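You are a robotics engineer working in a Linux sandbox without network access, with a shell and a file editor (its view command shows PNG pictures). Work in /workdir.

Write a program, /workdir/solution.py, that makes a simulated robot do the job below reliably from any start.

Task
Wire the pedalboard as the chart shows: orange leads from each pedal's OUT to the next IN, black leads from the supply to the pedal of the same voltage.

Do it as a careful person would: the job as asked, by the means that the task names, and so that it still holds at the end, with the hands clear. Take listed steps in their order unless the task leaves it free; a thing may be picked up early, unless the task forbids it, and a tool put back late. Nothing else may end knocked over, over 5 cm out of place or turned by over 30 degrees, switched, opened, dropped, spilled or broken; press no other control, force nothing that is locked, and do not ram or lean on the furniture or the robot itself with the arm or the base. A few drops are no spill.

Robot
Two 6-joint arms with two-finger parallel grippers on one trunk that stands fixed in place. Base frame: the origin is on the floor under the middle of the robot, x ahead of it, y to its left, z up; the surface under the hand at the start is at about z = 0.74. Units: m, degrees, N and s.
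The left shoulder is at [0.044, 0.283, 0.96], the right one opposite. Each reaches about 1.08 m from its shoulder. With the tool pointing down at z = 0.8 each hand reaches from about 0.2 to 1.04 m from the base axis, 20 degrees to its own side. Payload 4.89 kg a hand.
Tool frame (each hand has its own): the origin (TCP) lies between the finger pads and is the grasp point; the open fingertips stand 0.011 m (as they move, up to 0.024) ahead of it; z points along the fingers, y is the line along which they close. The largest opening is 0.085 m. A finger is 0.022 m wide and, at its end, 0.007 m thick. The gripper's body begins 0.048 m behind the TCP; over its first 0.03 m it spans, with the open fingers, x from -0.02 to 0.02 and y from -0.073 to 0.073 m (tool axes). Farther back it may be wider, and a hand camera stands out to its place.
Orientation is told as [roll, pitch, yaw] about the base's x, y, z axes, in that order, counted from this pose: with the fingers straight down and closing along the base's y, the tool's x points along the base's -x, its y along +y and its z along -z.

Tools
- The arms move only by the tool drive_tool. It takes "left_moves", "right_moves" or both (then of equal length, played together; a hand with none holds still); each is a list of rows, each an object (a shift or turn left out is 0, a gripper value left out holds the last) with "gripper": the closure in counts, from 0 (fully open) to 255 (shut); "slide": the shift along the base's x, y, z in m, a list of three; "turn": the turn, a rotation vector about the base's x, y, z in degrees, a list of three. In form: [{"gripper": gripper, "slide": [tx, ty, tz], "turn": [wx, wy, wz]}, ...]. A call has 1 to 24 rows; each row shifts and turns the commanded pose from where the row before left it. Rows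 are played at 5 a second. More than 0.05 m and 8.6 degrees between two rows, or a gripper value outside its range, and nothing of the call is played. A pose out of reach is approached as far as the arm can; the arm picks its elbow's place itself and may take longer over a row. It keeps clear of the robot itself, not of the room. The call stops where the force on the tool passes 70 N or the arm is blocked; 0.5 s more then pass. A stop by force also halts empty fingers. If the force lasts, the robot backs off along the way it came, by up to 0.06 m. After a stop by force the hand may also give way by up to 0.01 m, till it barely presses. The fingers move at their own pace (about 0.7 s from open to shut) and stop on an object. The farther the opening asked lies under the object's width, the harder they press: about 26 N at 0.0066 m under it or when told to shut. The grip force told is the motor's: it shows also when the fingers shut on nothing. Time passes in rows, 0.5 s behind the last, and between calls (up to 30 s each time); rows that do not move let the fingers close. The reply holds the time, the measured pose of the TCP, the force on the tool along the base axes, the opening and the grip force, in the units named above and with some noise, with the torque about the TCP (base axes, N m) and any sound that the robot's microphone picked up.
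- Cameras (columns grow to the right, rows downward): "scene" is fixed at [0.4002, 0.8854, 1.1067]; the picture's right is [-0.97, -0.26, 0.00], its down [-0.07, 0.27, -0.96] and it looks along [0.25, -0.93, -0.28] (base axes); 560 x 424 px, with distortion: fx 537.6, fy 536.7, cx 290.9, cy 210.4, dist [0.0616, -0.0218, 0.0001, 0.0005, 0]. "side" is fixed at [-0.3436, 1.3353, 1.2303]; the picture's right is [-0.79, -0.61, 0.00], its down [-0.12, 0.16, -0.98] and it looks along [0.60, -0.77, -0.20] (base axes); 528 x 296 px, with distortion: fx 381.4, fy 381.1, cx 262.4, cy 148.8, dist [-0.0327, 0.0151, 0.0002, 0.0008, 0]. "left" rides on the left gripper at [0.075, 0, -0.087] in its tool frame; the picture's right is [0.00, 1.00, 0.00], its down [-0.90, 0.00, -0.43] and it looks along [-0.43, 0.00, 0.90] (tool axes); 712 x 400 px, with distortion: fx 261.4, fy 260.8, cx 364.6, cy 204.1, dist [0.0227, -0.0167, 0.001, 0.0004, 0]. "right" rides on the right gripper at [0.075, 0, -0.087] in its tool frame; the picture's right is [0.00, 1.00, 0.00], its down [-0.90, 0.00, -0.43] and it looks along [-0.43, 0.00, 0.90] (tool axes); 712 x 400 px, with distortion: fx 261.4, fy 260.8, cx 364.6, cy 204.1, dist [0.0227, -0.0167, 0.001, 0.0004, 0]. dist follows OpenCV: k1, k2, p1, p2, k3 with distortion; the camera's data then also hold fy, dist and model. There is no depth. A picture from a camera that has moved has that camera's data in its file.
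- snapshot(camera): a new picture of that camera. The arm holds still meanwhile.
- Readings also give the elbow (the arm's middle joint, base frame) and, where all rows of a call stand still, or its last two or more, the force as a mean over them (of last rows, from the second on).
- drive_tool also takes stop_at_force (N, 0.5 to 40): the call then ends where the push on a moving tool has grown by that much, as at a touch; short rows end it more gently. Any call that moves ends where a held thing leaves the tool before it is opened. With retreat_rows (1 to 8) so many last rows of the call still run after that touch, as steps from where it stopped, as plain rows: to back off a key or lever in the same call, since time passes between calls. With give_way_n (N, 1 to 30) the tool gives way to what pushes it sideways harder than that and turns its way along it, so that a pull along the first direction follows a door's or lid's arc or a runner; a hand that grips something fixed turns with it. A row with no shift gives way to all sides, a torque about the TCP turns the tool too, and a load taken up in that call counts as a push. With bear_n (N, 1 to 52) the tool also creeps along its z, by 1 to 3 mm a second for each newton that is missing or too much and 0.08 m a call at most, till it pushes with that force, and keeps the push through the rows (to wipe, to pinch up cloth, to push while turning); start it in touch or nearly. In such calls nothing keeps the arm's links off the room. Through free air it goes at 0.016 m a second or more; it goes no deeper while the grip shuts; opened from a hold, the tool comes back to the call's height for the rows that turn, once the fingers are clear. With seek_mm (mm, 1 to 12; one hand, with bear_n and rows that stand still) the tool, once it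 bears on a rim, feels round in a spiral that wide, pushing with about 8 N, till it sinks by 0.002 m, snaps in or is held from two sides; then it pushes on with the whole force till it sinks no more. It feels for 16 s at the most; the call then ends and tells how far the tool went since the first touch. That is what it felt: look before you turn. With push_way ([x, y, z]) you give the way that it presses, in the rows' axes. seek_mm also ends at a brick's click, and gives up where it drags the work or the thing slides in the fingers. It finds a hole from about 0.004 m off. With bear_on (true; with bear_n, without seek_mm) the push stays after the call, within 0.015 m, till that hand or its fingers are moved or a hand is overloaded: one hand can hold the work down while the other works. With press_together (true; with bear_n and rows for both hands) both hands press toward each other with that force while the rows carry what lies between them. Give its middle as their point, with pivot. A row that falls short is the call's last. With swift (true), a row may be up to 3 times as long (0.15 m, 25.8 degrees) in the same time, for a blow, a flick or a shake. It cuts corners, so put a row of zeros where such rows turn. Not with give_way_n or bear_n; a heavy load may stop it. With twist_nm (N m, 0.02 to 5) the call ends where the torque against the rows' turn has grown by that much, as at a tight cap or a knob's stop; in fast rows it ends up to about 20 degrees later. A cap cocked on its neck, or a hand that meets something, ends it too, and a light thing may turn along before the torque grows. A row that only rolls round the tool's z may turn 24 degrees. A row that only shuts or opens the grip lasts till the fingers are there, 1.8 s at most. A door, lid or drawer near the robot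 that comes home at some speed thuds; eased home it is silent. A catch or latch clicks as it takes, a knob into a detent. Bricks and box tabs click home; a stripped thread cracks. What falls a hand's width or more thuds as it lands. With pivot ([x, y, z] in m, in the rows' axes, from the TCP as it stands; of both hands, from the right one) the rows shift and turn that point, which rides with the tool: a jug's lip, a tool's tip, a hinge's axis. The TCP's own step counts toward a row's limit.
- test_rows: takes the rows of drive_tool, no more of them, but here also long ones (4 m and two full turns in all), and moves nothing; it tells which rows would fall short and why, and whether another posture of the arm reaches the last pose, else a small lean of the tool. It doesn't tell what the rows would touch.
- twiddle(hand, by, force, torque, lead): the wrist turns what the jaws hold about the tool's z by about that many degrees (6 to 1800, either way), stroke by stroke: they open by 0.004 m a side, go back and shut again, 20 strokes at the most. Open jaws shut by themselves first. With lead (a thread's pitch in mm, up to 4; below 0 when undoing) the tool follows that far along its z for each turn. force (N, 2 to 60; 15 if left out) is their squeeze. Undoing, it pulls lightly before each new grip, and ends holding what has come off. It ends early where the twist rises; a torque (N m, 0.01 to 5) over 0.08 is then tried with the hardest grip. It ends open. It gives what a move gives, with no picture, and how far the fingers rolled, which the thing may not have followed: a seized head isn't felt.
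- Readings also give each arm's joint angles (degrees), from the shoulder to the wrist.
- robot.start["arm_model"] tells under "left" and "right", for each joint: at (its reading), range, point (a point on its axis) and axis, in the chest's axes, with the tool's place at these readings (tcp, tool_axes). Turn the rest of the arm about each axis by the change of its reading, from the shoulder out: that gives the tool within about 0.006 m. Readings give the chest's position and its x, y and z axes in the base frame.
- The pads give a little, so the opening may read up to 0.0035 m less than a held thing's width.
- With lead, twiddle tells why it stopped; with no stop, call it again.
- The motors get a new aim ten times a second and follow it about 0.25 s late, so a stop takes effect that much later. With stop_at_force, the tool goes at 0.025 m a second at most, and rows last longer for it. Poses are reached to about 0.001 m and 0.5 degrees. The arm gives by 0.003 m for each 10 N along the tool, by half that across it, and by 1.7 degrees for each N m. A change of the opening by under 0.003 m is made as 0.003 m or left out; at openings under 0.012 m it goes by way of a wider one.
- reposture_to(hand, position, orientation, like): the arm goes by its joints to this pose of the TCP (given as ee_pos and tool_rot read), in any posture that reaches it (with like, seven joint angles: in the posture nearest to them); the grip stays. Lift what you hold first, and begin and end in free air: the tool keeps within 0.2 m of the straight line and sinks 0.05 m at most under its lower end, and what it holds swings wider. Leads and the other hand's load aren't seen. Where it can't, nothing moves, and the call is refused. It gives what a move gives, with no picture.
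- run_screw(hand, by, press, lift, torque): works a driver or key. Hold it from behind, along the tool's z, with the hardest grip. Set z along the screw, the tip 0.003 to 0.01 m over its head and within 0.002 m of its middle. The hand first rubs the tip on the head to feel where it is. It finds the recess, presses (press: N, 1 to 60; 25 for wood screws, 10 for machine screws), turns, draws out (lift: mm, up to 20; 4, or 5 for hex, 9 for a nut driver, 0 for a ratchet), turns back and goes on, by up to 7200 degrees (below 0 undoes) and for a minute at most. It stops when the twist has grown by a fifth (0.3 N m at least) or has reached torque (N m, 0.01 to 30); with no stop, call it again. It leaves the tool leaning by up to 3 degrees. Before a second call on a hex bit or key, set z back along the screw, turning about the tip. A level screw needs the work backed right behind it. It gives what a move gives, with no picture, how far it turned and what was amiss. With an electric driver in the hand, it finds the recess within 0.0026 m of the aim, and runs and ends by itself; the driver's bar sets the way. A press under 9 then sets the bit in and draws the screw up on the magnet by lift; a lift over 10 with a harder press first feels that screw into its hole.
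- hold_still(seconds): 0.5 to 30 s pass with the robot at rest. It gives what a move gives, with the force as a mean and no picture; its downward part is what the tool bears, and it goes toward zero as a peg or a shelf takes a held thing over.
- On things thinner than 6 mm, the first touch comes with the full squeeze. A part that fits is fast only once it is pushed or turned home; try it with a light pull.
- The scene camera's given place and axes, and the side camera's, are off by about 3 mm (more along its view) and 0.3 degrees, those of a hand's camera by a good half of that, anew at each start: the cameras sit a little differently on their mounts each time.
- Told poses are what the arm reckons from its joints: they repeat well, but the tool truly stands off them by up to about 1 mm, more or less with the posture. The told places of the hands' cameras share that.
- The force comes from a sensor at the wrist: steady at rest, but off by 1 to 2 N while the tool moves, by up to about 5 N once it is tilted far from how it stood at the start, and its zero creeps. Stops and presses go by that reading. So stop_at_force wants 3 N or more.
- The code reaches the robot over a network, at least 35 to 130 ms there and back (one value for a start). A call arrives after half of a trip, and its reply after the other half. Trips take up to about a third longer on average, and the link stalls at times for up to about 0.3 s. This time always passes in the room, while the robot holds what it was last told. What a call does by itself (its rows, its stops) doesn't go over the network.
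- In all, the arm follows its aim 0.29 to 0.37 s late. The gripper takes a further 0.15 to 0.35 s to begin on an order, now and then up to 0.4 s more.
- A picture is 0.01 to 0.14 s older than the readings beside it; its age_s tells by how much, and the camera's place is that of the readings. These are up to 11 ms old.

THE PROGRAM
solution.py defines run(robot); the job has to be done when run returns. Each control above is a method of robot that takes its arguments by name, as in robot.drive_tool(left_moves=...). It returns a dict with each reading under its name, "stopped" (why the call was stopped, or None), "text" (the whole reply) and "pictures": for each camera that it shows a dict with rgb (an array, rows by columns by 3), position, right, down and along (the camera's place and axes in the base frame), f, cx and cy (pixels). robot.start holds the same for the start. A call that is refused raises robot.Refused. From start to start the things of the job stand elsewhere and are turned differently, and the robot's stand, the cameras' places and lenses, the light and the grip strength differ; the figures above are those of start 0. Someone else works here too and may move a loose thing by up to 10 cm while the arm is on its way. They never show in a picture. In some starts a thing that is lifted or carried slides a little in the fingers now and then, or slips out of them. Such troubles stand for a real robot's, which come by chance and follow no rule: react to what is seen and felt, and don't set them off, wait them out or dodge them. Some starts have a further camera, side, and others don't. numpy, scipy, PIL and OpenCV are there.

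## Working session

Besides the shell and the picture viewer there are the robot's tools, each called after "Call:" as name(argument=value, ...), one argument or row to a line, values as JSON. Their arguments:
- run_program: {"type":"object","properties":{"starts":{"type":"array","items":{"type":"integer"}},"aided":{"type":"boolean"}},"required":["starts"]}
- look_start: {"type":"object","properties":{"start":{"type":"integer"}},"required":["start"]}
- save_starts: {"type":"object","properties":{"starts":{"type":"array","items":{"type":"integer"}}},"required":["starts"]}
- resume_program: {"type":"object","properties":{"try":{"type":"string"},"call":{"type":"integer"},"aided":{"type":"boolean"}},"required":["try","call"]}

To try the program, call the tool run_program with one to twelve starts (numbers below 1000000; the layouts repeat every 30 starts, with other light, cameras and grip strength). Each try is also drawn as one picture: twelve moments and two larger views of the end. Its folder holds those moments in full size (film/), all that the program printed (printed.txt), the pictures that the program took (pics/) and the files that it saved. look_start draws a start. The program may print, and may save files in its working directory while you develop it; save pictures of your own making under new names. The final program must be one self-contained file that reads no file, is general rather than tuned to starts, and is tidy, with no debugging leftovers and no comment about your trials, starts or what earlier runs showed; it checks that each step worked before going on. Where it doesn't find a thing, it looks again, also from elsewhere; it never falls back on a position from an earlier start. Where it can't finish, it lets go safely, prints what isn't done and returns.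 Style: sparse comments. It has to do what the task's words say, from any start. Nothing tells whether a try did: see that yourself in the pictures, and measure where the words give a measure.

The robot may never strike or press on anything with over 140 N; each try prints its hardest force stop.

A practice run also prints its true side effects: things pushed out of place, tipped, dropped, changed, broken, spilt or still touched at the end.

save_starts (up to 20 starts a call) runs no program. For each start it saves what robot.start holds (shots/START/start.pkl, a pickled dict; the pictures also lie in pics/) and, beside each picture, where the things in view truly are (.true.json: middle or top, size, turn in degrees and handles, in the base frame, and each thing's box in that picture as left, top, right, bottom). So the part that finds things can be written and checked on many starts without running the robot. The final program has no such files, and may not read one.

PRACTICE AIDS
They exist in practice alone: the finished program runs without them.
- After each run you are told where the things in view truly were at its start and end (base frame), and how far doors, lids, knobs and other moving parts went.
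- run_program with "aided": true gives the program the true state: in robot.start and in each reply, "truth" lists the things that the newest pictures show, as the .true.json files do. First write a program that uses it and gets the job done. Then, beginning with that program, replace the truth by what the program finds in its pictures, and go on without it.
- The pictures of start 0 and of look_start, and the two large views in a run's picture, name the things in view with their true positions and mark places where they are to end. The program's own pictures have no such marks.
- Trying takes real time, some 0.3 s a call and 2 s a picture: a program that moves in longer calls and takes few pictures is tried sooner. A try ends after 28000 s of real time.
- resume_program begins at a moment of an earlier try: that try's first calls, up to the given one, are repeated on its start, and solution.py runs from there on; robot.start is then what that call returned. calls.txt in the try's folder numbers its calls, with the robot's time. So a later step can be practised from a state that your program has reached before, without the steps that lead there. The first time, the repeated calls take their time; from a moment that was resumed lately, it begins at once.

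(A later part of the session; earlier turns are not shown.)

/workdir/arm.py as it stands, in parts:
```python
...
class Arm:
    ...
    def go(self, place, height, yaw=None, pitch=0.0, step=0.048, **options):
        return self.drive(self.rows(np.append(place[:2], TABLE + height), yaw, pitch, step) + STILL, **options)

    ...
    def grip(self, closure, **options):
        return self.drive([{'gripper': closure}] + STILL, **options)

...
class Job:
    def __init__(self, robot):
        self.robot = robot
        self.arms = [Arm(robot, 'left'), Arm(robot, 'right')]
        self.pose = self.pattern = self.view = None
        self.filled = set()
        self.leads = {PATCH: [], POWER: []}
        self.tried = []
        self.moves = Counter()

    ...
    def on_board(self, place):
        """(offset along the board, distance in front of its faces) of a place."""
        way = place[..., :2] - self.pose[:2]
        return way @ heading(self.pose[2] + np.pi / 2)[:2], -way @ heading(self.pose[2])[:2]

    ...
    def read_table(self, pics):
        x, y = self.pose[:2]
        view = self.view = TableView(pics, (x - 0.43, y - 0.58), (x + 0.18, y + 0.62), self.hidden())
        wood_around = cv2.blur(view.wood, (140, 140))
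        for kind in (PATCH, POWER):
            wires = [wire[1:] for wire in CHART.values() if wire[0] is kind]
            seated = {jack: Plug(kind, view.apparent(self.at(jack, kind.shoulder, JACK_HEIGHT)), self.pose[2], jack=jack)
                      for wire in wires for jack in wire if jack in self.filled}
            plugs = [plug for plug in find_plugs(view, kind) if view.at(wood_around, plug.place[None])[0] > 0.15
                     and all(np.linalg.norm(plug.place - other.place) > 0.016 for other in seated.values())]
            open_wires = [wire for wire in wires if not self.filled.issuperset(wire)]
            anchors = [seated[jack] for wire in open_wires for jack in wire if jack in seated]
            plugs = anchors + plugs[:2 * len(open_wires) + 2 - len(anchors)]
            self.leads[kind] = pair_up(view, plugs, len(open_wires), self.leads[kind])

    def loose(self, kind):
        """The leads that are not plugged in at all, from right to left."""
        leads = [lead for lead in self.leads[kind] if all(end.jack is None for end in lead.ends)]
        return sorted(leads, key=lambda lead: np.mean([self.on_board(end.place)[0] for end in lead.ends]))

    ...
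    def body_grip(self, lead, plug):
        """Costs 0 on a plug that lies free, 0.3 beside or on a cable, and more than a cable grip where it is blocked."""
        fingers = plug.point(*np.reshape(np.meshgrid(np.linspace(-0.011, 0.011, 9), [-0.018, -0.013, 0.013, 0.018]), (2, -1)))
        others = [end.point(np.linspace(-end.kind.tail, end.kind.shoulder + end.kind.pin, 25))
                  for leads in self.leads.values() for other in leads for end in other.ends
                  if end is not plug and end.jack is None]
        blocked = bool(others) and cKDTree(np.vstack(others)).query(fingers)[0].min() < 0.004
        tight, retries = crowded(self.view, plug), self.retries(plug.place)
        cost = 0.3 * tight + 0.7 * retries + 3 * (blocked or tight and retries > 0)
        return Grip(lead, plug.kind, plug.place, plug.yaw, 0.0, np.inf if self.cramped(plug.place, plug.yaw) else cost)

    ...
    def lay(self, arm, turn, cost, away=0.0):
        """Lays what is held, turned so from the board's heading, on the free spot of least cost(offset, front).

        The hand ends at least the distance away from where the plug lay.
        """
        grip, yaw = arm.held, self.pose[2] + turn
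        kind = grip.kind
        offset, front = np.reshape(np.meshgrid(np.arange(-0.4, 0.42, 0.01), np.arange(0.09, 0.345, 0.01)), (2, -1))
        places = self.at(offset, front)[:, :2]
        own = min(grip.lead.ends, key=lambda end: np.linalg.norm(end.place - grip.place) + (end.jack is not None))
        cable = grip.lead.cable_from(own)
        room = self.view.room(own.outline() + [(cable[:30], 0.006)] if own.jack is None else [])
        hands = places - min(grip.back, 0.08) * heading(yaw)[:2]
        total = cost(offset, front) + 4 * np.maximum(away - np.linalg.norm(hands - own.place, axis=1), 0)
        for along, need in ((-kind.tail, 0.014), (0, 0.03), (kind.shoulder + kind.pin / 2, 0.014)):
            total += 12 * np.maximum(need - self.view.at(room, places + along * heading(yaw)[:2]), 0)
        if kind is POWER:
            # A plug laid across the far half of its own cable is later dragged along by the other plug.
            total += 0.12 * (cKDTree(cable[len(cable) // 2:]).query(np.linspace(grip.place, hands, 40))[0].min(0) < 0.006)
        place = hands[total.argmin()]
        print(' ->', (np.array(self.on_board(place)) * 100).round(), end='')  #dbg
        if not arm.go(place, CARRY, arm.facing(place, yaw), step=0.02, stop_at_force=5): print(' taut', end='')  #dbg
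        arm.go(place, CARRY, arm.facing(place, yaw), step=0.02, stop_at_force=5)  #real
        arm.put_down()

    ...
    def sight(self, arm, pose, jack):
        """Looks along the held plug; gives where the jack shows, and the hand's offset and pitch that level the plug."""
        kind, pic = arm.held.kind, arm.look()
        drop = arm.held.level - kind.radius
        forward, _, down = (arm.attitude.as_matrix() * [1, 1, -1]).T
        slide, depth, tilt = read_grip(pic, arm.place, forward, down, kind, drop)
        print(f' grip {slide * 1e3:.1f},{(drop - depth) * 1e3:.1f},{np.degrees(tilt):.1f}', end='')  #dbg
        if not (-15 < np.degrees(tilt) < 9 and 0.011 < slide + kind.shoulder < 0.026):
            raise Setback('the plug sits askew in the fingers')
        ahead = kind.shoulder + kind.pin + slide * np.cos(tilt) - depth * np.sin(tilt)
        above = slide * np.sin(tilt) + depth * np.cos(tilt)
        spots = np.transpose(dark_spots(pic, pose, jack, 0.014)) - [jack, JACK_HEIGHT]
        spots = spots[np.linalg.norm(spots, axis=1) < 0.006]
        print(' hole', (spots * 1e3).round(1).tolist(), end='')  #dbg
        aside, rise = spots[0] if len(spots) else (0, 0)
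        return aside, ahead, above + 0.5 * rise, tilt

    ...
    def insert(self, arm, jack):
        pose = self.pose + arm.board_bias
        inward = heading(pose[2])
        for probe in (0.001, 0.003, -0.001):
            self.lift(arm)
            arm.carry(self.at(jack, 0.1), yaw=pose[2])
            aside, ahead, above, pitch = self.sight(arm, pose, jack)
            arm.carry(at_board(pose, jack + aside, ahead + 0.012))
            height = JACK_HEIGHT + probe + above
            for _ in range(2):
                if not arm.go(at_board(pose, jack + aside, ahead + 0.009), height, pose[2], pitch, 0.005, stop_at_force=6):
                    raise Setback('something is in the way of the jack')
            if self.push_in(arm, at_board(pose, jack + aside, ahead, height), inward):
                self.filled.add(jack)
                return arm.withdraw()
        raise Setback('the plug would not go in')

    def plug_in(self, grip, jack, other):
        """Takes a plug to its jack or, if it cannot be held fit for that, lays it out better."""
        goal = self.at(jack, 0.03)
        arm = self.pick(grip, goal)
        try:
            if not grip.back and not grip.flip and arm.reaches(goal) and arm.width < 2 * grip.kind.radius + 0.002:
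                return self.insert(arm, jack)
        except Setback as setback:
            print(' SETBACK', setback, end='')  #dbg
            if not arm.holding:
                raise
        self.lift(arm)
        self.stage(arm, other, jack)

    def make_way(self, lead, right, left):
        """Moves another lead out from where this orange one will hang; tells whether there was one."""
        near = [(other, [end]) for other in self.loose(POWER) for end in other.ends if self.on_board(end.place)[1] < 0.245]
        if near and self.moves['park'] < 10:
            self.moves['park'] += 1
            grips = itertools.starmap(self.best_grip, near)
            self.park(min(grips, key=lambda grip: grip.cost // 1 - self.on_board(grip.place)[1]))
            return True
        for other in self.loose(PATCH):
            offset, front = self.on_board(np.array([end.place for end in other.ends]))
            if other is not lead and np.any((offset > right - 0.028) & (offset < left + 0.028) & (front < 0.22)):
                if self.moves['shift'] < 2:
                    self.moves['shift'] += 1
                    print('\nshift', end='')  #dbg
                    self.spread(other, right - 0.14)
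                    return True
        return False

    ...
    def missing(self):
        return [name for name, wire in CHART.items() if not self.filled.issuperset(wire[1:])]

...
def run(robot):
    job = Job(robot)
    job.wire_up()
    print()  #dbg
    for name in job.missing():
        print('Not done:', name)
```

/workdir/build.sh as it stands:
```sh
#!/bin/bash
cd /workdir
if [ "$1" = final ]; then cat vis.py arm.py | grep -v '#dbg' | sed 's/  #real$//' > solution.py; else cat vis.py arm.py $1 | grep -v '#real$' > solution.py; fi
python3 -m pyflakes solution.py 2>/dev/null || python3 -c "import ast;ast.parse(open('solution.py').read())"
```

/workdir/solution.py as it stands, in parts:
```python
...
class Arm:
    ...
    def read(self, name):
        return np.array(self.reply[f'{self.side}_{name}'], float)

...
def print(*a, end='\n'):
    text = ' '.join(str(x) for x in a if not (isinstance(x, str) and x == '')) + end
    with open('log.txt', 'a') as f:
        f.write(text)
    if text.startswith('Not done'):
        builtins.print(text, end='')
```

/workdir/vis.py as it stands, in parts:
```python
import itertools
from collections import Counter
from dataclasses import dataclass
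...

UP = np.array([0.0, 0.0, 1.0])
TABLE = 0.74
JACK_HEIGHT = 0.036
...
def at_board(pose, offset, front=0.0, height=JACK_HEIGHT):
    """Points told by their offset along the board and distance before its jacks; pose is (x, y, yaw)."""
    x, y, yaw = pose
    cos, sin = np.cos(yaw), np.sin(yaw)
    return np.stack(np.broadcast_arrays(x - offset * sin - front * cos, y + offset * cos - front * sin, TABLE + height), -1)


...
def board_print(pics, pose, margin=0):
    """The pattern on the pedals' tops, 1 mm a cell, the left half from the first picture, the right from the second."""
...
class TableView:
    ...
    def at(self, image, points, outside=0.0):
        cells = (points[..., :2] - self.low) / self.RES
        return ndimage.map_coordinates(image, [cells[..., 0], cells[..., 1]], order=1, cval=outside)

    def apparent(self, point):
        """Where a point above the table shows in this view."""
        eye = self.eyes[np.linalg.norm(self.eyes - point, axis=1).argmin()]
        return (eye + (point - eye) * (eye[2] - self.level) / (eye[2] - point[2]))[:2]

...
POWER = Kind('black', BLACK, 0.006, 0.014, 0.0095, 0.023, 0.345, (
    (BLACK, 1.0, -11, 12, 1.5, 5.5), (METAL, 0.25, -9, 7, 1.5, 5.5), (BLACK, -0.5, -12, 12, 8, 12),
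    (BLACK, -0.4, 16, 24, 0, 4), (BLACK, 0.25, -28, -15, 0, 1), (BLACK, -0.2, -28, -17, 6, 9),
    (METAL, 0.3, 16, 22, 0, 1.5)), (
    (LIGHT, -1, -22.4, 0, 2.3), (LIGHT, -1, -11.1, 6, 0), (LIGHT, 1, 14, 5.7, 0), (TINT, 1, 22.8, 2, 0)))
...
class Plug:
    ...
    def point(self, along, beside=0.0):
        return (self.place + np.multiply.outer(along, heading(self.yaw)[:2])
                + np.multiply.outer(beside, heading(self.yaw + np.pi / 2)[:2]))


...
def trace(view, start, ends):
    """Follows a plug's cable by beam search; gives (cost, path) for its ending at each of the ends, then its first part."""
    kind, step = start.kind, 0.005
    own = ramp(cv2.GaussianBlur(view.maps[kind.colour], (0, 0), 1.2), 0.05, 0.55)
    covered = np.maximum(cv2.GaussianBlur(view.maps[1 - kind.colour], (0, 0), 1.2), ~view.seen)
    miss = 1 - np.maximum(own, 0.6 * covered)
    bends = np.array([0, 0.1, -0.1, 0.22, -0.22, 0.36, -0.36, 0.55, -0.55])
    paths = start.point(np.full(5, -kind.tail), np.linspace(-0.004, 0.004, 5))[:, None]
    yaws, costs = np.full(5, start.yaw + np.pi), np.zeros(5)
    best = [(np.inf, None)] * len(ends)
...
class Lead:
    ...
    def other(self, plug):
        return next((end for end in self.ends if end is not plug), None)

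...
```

View /workdir/tmp/a.png

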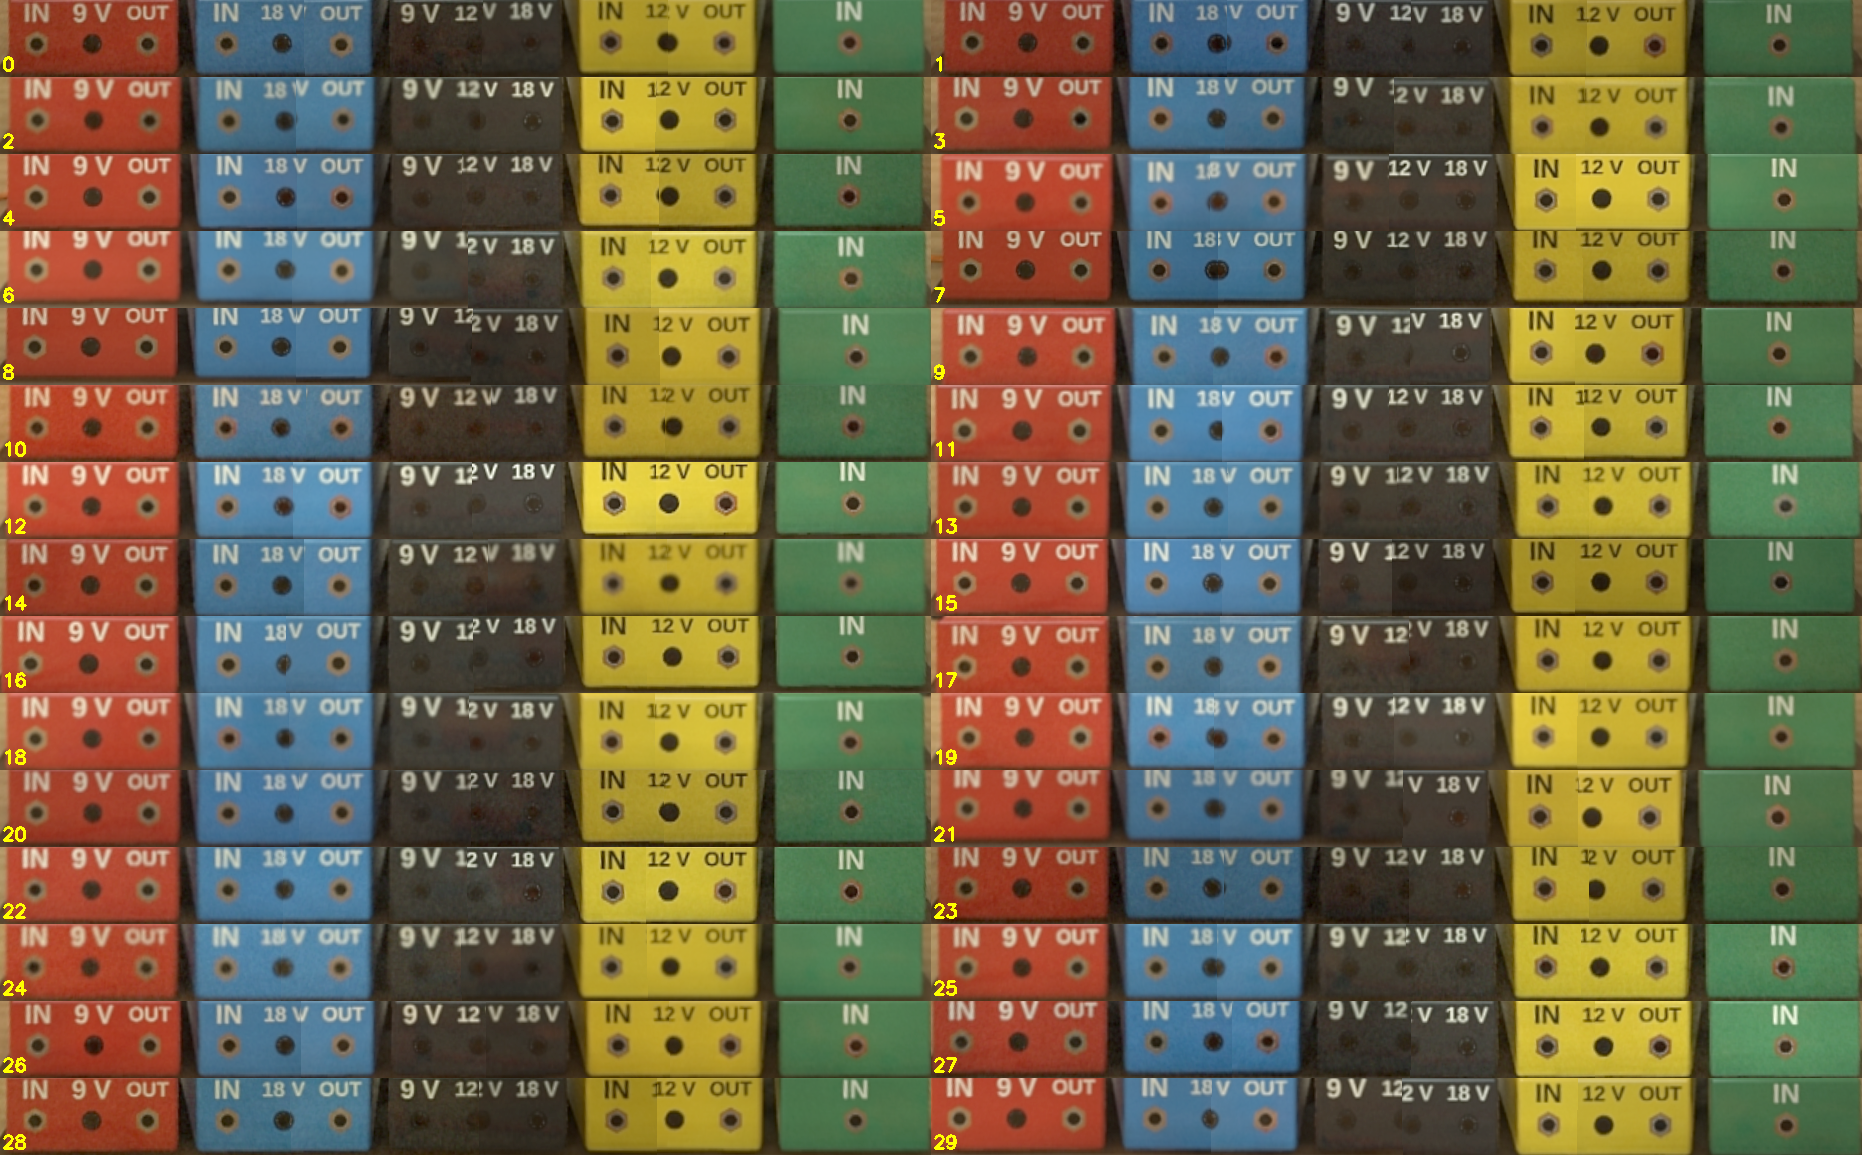

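```bash
cd /workdir; grep -oH "board \[[^]]*\] [0-9.]*" runs/0[123]*/log.txt | awk -F'[][]' '{split($2,a," "); m=0; for(i in a){v=a[i]<0?-a[i]:a[i]; if(v>m)m=v}; if(m>5) print $0}' | cut -c1-120; echo; grep -c "no longer there" runs/03[45]*/log.txt | grep -v ':0'; grep -l "slipped" runs/0[123]*/log.txt; sed -n '10p' runs/035_start121/log.txt; sed -n '3,4p' runs/035_start83/log.txt; sed -n 15,19p runs/035_start87/log.txt
```

```text
runs/015_start36/log.txt:board [ 6.1  2.8 -6. ] 0.99
runs/015_start36/log.txt:board [-6.9 -2.   4.4] 0.79
runs/015_start36/log.txt:board [-7.2 -2.   9.8] 0.98
runs/017_start64/log.txt:board [ 5.6  1.4 -6.6] 0.84
runs/017_start66/log.txt:board [-47.7 -32.7  64.5] 0.62
runs/017_start67/log.txt:board [ 4.8  1.5 -6.9] 0.83
runs/017_start67/log.txt:board [ 4.8  1.9 -6.4] 0.97
runs/023_start96/log.txt:board [ 5.3  2.8 -5.5] 0.99
runs/023_start96/log.txt:board [ 7.7  2.4 -7.5] 0.98
runs/023_start96/log.txt:board [ 27.6 -73.   28.7] 0.92
runs/034_start89/log.txt:board [ 17.    6.7 -17.4] 0.98
runs/034_start94/log.txt:board [ 11.5   4.3 -11.5] 0.99
runs/034_start97/log.txt:board [ 12.2   5.1 -12.8] 0.98
runs/034_start99/log.txt:board [ 6.1  3.  -6.8] 0.99
runs/034_start99/log.txt:board [ 6.2  2.  -5.9] 0.99

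runs/034_start58/log.txt:1
runs/034_start82/log.txt:8
runs/023_start62/log.txt
first 0.137 [33. 11.] l@32,27,-78 c0.3 grip -1.5,1.6,-5.4 hole [[-0.8, -1.2]] BLOCKED 2:2 2:4 2:8 3:9 F [-9.  4.  0.] at [ 0.6 -0.7] grip -1.2,1.8,-6.0 hole [[-0.4, -0.8]] BLOCKED 2:1 2:4 3:4 5:2 8:3 11:4 15:8 18:7 18:16 18:23 F [-23.   3.   2.] at [ 1.2 -2.7] grip -1.7,2.0,-7.4 hole [[-0.4, -1.2]] in 2:0 3:2 4:2 5:1 8:2 31:15 max 21 F [-8.7 -0.5 -0.1] at [1.7 1. ]
park r@ c0.3 [-0.2  0.1 -0.5] 0.0 SETBACK the fingers could not close
park r@-2,20,55 c0.0 -> [-2. 33.]
second -0.137 r@-12,7,33 c0.0 grip -0.3,0.4,-0.6 hole [[0.4, -0.4]] in 19:-1 29:10 max 12 F [-6.4  0.9 -0.2] at [ 0.2 -0.2]
first -0.106 [-6. 33.] r@-6,27,69 c0.3 grip 3.8,0.2,0.9 hole [[-0.0, -0.0]] in 5:0 10:9 max 12 F [-5.5  0.7  0.1] at [ 0.4 -0.2]
second 0.000 SETBACK the free plug was not seen
second 0.000 r@-7,33,150 c0.3 grip 0.9,0.2,0.6 hole [] in 5:0 10:11 max 12 F [-6.1  0.8 -1.1] at [ 0.5 -0.3]
first -0.031 [ 5. 33.] l@4,29,94 c0.3 grip 1.7,0.0,0.3 hole [] in 4:-1 9:10 max 10 F [-6.9  1.3 -0.5] at [-0.5 -0.7]
```

```bash
cd /workdir; ./build.sh final; python3 -m pyflakes solution.py; python3 - <<'EOF'
import ast,re
src=open('/workdir/solution.py').read()
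t=ast.parse(src)
names=[n.name for n in ast.walk(t) if isinstance(n,(ast.FunctionDef,ast.ClassDef))]
for n in t.body:
    if isinstance(n,ast.Assign):
        for x in ast.walk(n.targets[0]):
            if isinstance(x,ast.Name): names.append(x.id)
for n in names:
    if len(re.findall(r'\b'+n+r'\b',src))<2: print('unused',n)
for f in ast.walk(t):
    if isinstance(f,ast.FunctionDef):
        st={x.id for x in ast.walk(f) if isinstance(x,ast.Name) and isinstance(x.ctx,ast.Store)}|{a.arg for a in f.args.args}
        ld={x.id for x in ast.walk(f) if isinstance(x,ast.Name) and isinstance(x.ctx,ast.Load)}
        if st-ld-{'_','self'}: print(f.name,st-ld)
    if isinstance(f,ast.ExceptHandler) and f.name and not any(isinstance(x,ast.Name) and x.id==f.name for x in ast.walk(f)): print('handler',f.lineno,f.name)
print(max(map(len,src.splitlines())), len(src.splitlines()))
print([i+1 for i,l in enumerate(src.splitlines()) if len(l)>120])
EOF
grep -n "print\|#" solution.py
```

```text
unused UP
handler 1002 setback
126 1117
[84, 147, 408, 748, 774, 775, 905, 941, 988, 1010]
121:def board_print(pics, pose, margin=0):
137:            cv2.matchTemplate(board_print(pics, turned, margin), pattern, cv2.TM_CCOEFF_NORMED))
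146:        seen = board_print(pics, pose)
147:        slopes = np.array([(board_print(pics, pose + step) - board_print(pics, pose - step)).ravel() / 2 for step in steps])
281:# A pattern lists areas as (feature, weight, from, to along the plug, from, to beside its axis) in mm.
282:# Edges are those of a held plug's tail, body and tip, as (signal, sign, along, above, beside) in mm.
343:        # Two plugs side by side show as one blob, so several fits are followed up.
370:    # What shows beside the pin too is background, not its tip.
496:# The chart's wires as (kind, right jack, left jack); slots count leftward from the middle of a pedal's face.
710:                self.pattern = board_print(pics, self.pose)
904:            # A plug laid across the far half of its own cable is later dragged along by the other plug.
1117:        print('Not done:', name)
python3.13: No module named pyflakes
```

```bash
cd /workdir; ls runs/035_start83; sed -n 18,40p runs/035_start83/calls.txt | cut -c1-260; ls runs/035_start83/pics | grep png | sed -n 14,24p
```

```text
calls.txt
film
film.png
log.txt
pics
printed.txt
solution.py
18 13.0 s snapshot
19 16.2 s drive_tool
20 16.3 s snapshot
21 16.5 s snapshot
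22 18.9 s drive_tool
23 19.0 s snapshot
24 19.1 s snapshot
25 24.8 s drive_tool
26 28.3 s drive_tool
27 28.4 s snapshot
28 30.1 s drive_tool
29 32.2 s drive_tool
30 33.8 s drive_tool
31 35.2 s drive_tool
32 36.7 s drive_tool
33 38.2 s drive_tool
34 42.1 s drive_tool
35 42.2 s snapshot
36 42.3 s snapshot
37 44.5 s drive_tool
38 44.6 s snapshot
39 44.8 s snapshot
40 50.1 s drive_tool
018_right.png
020_left.png
023_left.png
024_right.png
026_left.png
027_right.png
031_right.png
042_left.png
043_right.png
045_left.png
046_right.png
```

```bash
cd /workdir; python3 - <<'EOF'
def edit(fn,pairs):
    s=open(fn).read()
    for old,new in pairs:
        assert s.count(old)==1,old
        s=s.replace(old,new)
    open(fn,'w').write(s)
edit('vis.py',[
('import itertools\n','''"""Wires the pedalboard: looks at the table, makes one move with one lead, and looks again, till the chart is met."""
import itertools
'''),
('UP = np.array([0.0, 0.0, 1.0])\n',''),
('''    return np.stack(np.broadcast_arrays(x - offset * sin - front * cos, y + offset * cos - front * sin, TABLE + height), -1)
''','''    coordinates = x - offset * sin - front * cos, y + offset * cos - front * sin, TABLE + height
    return np.stack(np.broadcast_arrays(*coordinates), -1)
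'''),
('''        slopes = np.array([(board_print(pics, pose + step) - board_print(pics, pose - step)).ravel() / 2 for step in steps])
''','''        slopes = np.array([(board_print(pics, pose + step) - board_print(pics, pose - step)).ravel() / 2
                           for step in steps])
'''),
('''"""Follows a plug's cable by beam search; gives (cost, path) for its ending at each of the ends, then its first part."""''',
 '''"""Follows a plug's cable by beam search; gives (cost, path) to each of the ends, then the cable's first part."""'''),
])
edit('arm.py',[
('''            seated = {jack: Plug(kind, view.apparent(self.at(jack, kind.shoulder, JACK_HEIGHT)), self.pose[2], jack=jack)
                      for wire in wires for jack in wire if jack in self.filled}
''','''            seated = {
                jack: Plug(kind, view.apparent(self.at(jack, kind.shoulder, JACK_HEIGHT)), self.pose[2], jack=jack)
                for wire in wires for jack in wire if jack in self.filled}
'''),
('''"""Costs 0 on a plug that lies free, 0.3 beside or on a cable, and more than a cable grip where it is blocked."""
        fingers = plug.point(*np.reshape(np.meshgrid(np.linspace(-0.011, 0.011, 9), [-0.018, -0.013, 0.013, 0.018]), (2, -1)))
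''','''"""Costs 0 on a plug that lies free, 0.3 beside or on a cable, and more than a cable grip where blocked."""
        pads = np.meshgrid(np.linspace(-0.011, 0.011, 9), [-0.018, -0.013, 0.013, 0.018])
        fingers = plug.point(*np.reshape(pads, (2, -1)))
'''),
('''            total += 0.12 * (cKDTree(cable[len(cable) // 2:]).query(np.linspace(grip.place, hands, 40))[0].min(0) < 0.006)
''','''            routes = np.linspace(grip.place, hands, 40)
            total += 0.12 * (cKDTree(cable[len(cable) // 2:]).query(routes)[0].min(0) < 0.006)
'''),
('''"""Looks along the held plug; gives where the jack shows, and the hand's offset and pitch that level the plug."""''',
 '''"""Looks along the held plug; gives where the jack shows, and the hand's offset and pitch that level it."""'''),
('''                if not arm.go(at_board(pose, jack + aside, ahead + 0.009), height, pose[2], pitch, 0.005, stop_at_force=6):
''','''                if not arm.go(before, height, pose[2], pitch, 0.005, stop_at_force=6):
'''),
('''            height = JACK_HEIGHT + probe + above
''','''            before, height = at_board(pose, jack + aside, ahead + 0.009), JACK_HEIGHT + probe + above
'''),
('''        near = [(other, [end]) for other in self.loose(POWER) for end in other.ends if self.on_board(end.place)[1] < 0.245]
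''','''        near = [(other, [end]) for other in self.loose(POWER) for end in other.ends
                if self.on_board(end.place)[1] < 0.245]
'''),
('''        except Setback as setback:
            print(' SETBACK', setback, end='')  #dbg
            if not arm.holding:
''','''        except Setback as setback:
            print(' SETBACK', setback, end='')  #dbg
            self.trouble = setback
            if not arm.holding:
'''),
('''                print(' SETBACK', setback, end='')  #dbg
                lost +=''','''                print(' SETBACK', setback, end='')  #dbg
                self.trouble = setback
                lost +='''),
('self.pose = self.pattern = self.view = None','self.pose = self.pattern = self.view = self.trouble = None'),
('''    for name in job.missing():
        print('Not done:', name)
''','''    if job.missing():
        print(f'Not done: {"; ".join(job.missing())}. Last setback: {job.trouble}.')
'''),
])
EOF
./build.sh final; awk 'length>120{print FILENAME": "FNR}' solution.py; sed -n 488,1125p solution.py | grep -n "" | sed -n 395,640p | cut -d: -f2-
```

```text
        aside, front = self.on_board(arm.place)
        if front < 0.15:
            arm.carry(self.at(min(aside, 0.38), 0.18), height)
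        place = self.at(offset, 0.105 + back)
        arm.carry(self.at(offset - 0.03, 0.235 + back), height, arm.facing(place, self.pose[2]))
        arm.go(self.at(offset, 0.185 + back), CARRY + 0.02, step=0.02)
        arm.carry(place)
        arm.put_down()

    def lay(self, arm, turn, cost, away=0.0):
        """Lays what is held, turned so from the board's heading, on the free spot of least cost(offset, front).

        The hand ends at least the distance away from where the plug lay.
        """
        grip, yaw = arm.held, self.pose[2] + turn
        kind = grip.kind
        offset, front = np.reshape(np.meshgrid(np.arange(-0.4, 0.42, 0.01), np.arange(0.09, 0.345, 0.01)), (2, -1))
        places = self.at(offset, front)[:, :2]
        own = min(grip.lead.ends, key=lambda end: np.linalg.norm(end.place - grip.place) + (end.jack is not None))
        cable = grip.lead.cable_from(own)
        room = self.view.room(own.outline() + [(cable[:30], 0.006)] if own.jack is None else [])
        hands = places - min(grip.back, 0.08) * heading(yaw)[:2]
        total = cost(offset, front) + 4 * np.maximum(away - np.linalg.norm(hands - own.place, axis=1), 0)
        for along, need in ((-kind.tail, 0.014), (0, 0.03), (kind.shoulder + kind.pin / 2, 0.014)):
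            total += 12 * np.maximum(need - self.view.at(room, places + along * heading(yaw)[:2]), 0)
        if kind is POWER:
            # A plug laid across the far half of its own cable is later dragged along by the other plug.
            routes = np.linspace(grip.place, hands, 40)
            total += 0.12 * (cKDTree(cable[len(cable) // 2:]).query(routes)[0].min(0) < 0.006)
        place = hands[total.argmin()]
        arm.go(place, CARRY, arm.facing(place, yaw), step=0.02, stop_at_force=5)
        arm.put_down()

    def sideways(self, arm, side):
        """A turn that lays a held black plug along the board without twisting its thin cable."""
        turn = arm.yaw - self.pose[2]
        turn -= np.sign(turn) * arm.held.flip
        return np.clip(turn, -1.75, 1.75) if abs(turn) > 0.7 else 1.2 * side

    def park(self, grip):
        """Moves a black plug to a free spot beyond where the orange leads hang."""
        aside, _ = self.on_board(grip.place + min(grip.back, 0.08) * heading(grip.yaw)[:2])
        arm = self.pick(grip, self.at(aside, 0.3))
        self.lift(arm)
        self.lay(arm, self.sideways(arm, 1), lambda offset, front: (
            0.8 * abs(offset - aside) + abs(front - 0.33) + 3 * np.maximum(0.27 - front, 0)), grip.back + 0.06)

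    @staticmethod
    def waiting_cost(kind, first, second, offset, front):
        """How badly a lead's free plug lies while its other plug goes into the first jack; 0 where it lies well."""
        aside = (offset - first) * np.sign(second - first)
        distance = np.hypot(aside, front)
        if kind is PATCH:
            return np.maximum(0.045 - aside, 0) + np.maximum(0.085 - front, 0) + np.maximum(distance - 0.29, 0)
        return np.maximum(0.24 - front * np.minimum(1, 0.29 / distance), 0)

    def stage(self, arm, first, second):
        """Lays what is held where its plug can wait for the second jack."""
        kind, side = arm.held.kind, np.sign(second - first)
        turn, aside, ahead = (0.6 * side, 0.1, 0.13) if kind is PATCH else (self.sideways(arm, side), 0.07, 0.27)
        self.lay(arm, turn, lambda offset, front: (4 * self.waiting_cost(kind, first, second, offset, front)
                                                   + 0.5 * np.hypot(offset - first - side * aside, front - ahead)))

    def sight(self, arm, pose, jack):
        """Looks along the held plug; gives where the jack shows, and the hand's offset and pitch that level it."""
        kind, pic = arm.held.kind, arm.look()
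        drop = arm.held.level - kind.radius
        forward, _, down = (arm.attitude.as_matrix() * [1, 1, -1]).T
        slide, depth, tilt = read_grip(pic, arm.place, forward, down, kind, drop)
        if not (-15 < np.degrees(tilt) < 9 and 0.011 < slide + kind.shoulder < 0.026):
            raise Setback('the plug sits askew in the fingers')
        ahead = kind.shoulder + kind.pin + slide * np.cos(tilt) - depth * np.sin(tilt)
        above = slide * np.sin(tilt) + depth * np.cos(tilt)
        spots = np.transpose(dark_spots(pic, pose, jack, 0.014)) - [jack, JACK_HEIGHT]
        spots = spots[np.linalg.norm(spots, axis=1) < 0.006]
        aside, rise = spots[0] if len(spots) else (0, 0)
        return aside, ahead, above + 0.5 * rise, tilt

    def push_in(self, arm, mouth, inward):
        """Pushes the held plug in by small steps, yielding sideways, till it snaps home or is felt to be blocked."""
        kind = arm.held.kind
        rest = arm.read('ft_force')
        arm.shift((kind.pin + 0.014) * inward, stop_at_force=8)
        for _ in range(18):
            depth, force = (arm.place - mouth) @ inward, arm.read('ft_force') - rest
            push = -force @ inward
            if 'snap' in arm.reply['text']:
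                arm.shift(0.001 * inward)
                arm.shift(-0.0002 * np.clip((rest - arm.read('ft_force')) @ inward, 0, 20) * inward)
                return True
            most = 17 if kind is POWER else np.interp(depth, (0.004, 0.014, 0.017), (8, 12, 22))
            if push > most or depth > kind.pin + 0.008:
                break
            across = np.clip((force + push * inward) * [0.0001, 0.0001, 0.0002], -0.001, 0.001)
            step = 0.001 if kind is PATCH and depth < 0.004 else 0.005 if push < 5 and depth > 0.01 else 0.003
            arm.shift(step * inward + across * step / max(step, 0.003))
        arm.shift(-((arm.place - mouth) @ inward + 0.012) * inward, step=0.005, stop_at_force=25)
        if depth > kind.pin + 0.004:
            raise Setback('the board gave way')
        return False

    def insert(self, arm, jack):
        pose = self.pose + arm.board_bias
        inward = heading(pose[2])
        for probe in (0.001, 0.003, -0.001):
            self.lift(arm)
            arm.carry(self.at(jack, 0.1), yaw=pose[2])
            aside, ahead, above, pitch = self.sight(arm, pose, jack)
            arm.carry(at_board(pose, jack + aside, ahead + 0.012))
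            before, height = at_board(pose, jack + aside, ahead + 0.009), JACK_HEIGHT + probe + above
            for _ in range(2):
                if not arm.go(before, height, pose[2], pitch, 0.005, stop_at_force=6):
                    raise Setback('something is in the way of the jack')
            if self.push_in(arm, at_board(pose, jack + aside, ahead, height), inward):
                self.filled.add(jack)
                return arm.withdraw()
        raise Setback('the plug would not go in')

    def plug_in(self, grip, jack, other):
        """Takes a plug to its jack or, if it cannot be held fit for that, lays it out better."""
        goal = self.at(jack, 0.03)
        arm = self.pick(grip, goal)
        try:
            if not grip.back and not grip.flip and arm.reaches(goal) and arm.width < 2 * grip.kind.radius + 0.002:
                return self.insert(arm, jack)
        except Setback as setback:
            self.trouble = setback
            if not arm.holding:
                raise
        self.lift(arm)
        self.stage(arm, other, jack)

    def make_way(self, lead, right, left):
        """Moves another lead out from where this orange one will hang; tells whether there was one."""
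        near = [(other, [end]) for other in self.loose(POWER) for end in other.ends
                if self.on_board(end.place)[1] < 0.245]
        if near and self.moves['park'] < 10:
            self.moves['park'] += 1
            grips = itertools.starmap(self.best_grip, near)
            self.park(min(grips, key=lambda grip: grip.cost // 1 - self.on_board(grip.place)[1]))
            return True
        for other in self.loose(PATCH):
            offset, front = self.on_board(np.array([end.place for end in other.ends]))
            if other is not lead and np.any((offset > right - 0.028) & (offset < left + 0.028) & (front < 0.22)):
                if self.moves['shift'] < 2:
                    self.moves['shift'] += 1
                    self.spread(other, right - 0.14)
                    return True
        return False

    def start_wire(self, kind, right, left):
        """Makes the next move toward having a loose lead's first plug in."""
        leads = self.loose(kind)
        if not leads:
            raise NotFound(f'no loose {kind.name} lead was found')
        lead = leads[-1 if kind is PATCH else self.moves['park'] // 3 % len(leads)]
        if kind is PATCH and self.make_way(lead, right, left):
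            return
        grips = {end: self.body_grip(lead, end) for end in lead.ends}
        awkward = len(grips) < 2 or max(grip.cost for grip in grips.values()) > 2.5
        if kind is POWER and awkward:
            if self.moves['park'] % 3 < 2:
                self.moves['park'] += 1
                return self.park(self.best_grip(lead, lead.ends if len(grips) == 2 else [None]))
            self.moves['park'] += 1
            return self.plug_in(self.best_grip(lead, lead.ends), right, left)
        pinched = self.pinch(lead, lead.ends[0].place) is not None
        if kind is PATCH and (awkward or self.moves['spread'] < 1 + max(lead.crossed(), 3 * pinched)):
            self.moves['spread'] += 1
            offset = max(self.on_board(end.place)[0] for end in lead.ends)
            return self.spread(lead, np.clip(offset - 0.02, left, left + 0.17 * (left > 0.15)))

        def cost(choice):
            waiting, first, second = choice
            (offset, front), (other, _) = (self.on_board(end.place) for end in (waiting, lead.other(waiting)))
            crossing = max((other - offset) * np.sign(second - first), 0)
            return (self.waiting_cost(kind, first, second, offset, front) + 0.5 * crossing * (kind is PATCH),
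                    0.01 * grips[waiting].cost + 0.02 * grips[lead.other(waiting)].cost
                    + (0.004 * (first > second) - 0.1 * front) * (kind is POWER))

        choice = min(((end, *order) for end in lead.ends for order in ((right, left), (left, right))),
                     key=lambda choice: sum(cost(choice)))
        waiting, first, second = choice
        if cost(choice)[0] < 0.015 or self.moves['stage'] > 2:
            return self.plug_in(grips[lead.other(waiting)], first, second)
        self.moves['stage'] += 1
        arm = self.pick(grips[waiting], self.at(second, 0.2))
        self.lift(arm)
        self.stage(arm, first, second)

    def finish_wire(self, kind, first, second):
        lead = next(lead for lead in self.leads[kind] if any(end.jack == first for end in lead.ends))
        plug = next((end for end in lead.ends if end.jack is None), None)
        if plug is None and not self.moves['search']:
            self.moves['search'] += 1
            raise NotFound('the free plug was not seen')
        self.plug_in(self.best_grip(lead, [plug]), second, first)

    def let_go(self):
        for arm in self.arms:
            if arm.holding:
                offset, front = self.on_board(arm.place)
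                height = max(arm.place[2] - TABLE, CARRY)
                if front < 0.1:
                    arm.go(arm.place, height, step=0.02, stop_at_force=7)
                    arm.go(self.at(offset, 0.11), height, step=0.02, stop_at_force=7)
                arm.put_down()
            elif arm.held or arm.place[2] < TABLE + HOVER:
                arm.release()

    def missing(self):
        return [name for name, wire in CHART.items() if not self.filled.issuperset(wire[1:])]

    def wire_up(self):
        most = stalled = lost = 0
        while stalled < 40:
            try:
                if self.pose is None:
                    self.measure_board(lost)
                self.survey((0, 0.07, -0.07)[lost % 3])
                if not self.missing():
                    return
                kind, right, left = CHART[self.missing()[0]]
                if self.filled.isdisjoint((right, left)):
                    self.start_wire(kind, right, left)
                else:
                    self.finish_wire(kind, *((right, left) if right in self.filled else (left, right)))
                lost = 0
            except (Setback, self.robot.Refused) as setback:
                self.trouble = setback
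                lost += isinstance(setback, NotFound)
                self.let_go()
            stalled += 1
            if len(self.filled) > most:
                most, stalled = len(self.filled), 0
                self.tried.clear()
                self.moves.clear()


def run(robot):
    job = Job(robot)
    job.wire_up()
    if job.missing():
        print(f'Not done: {"; ".join(job.missing())}. Last setback: {job.trouble}.')
```

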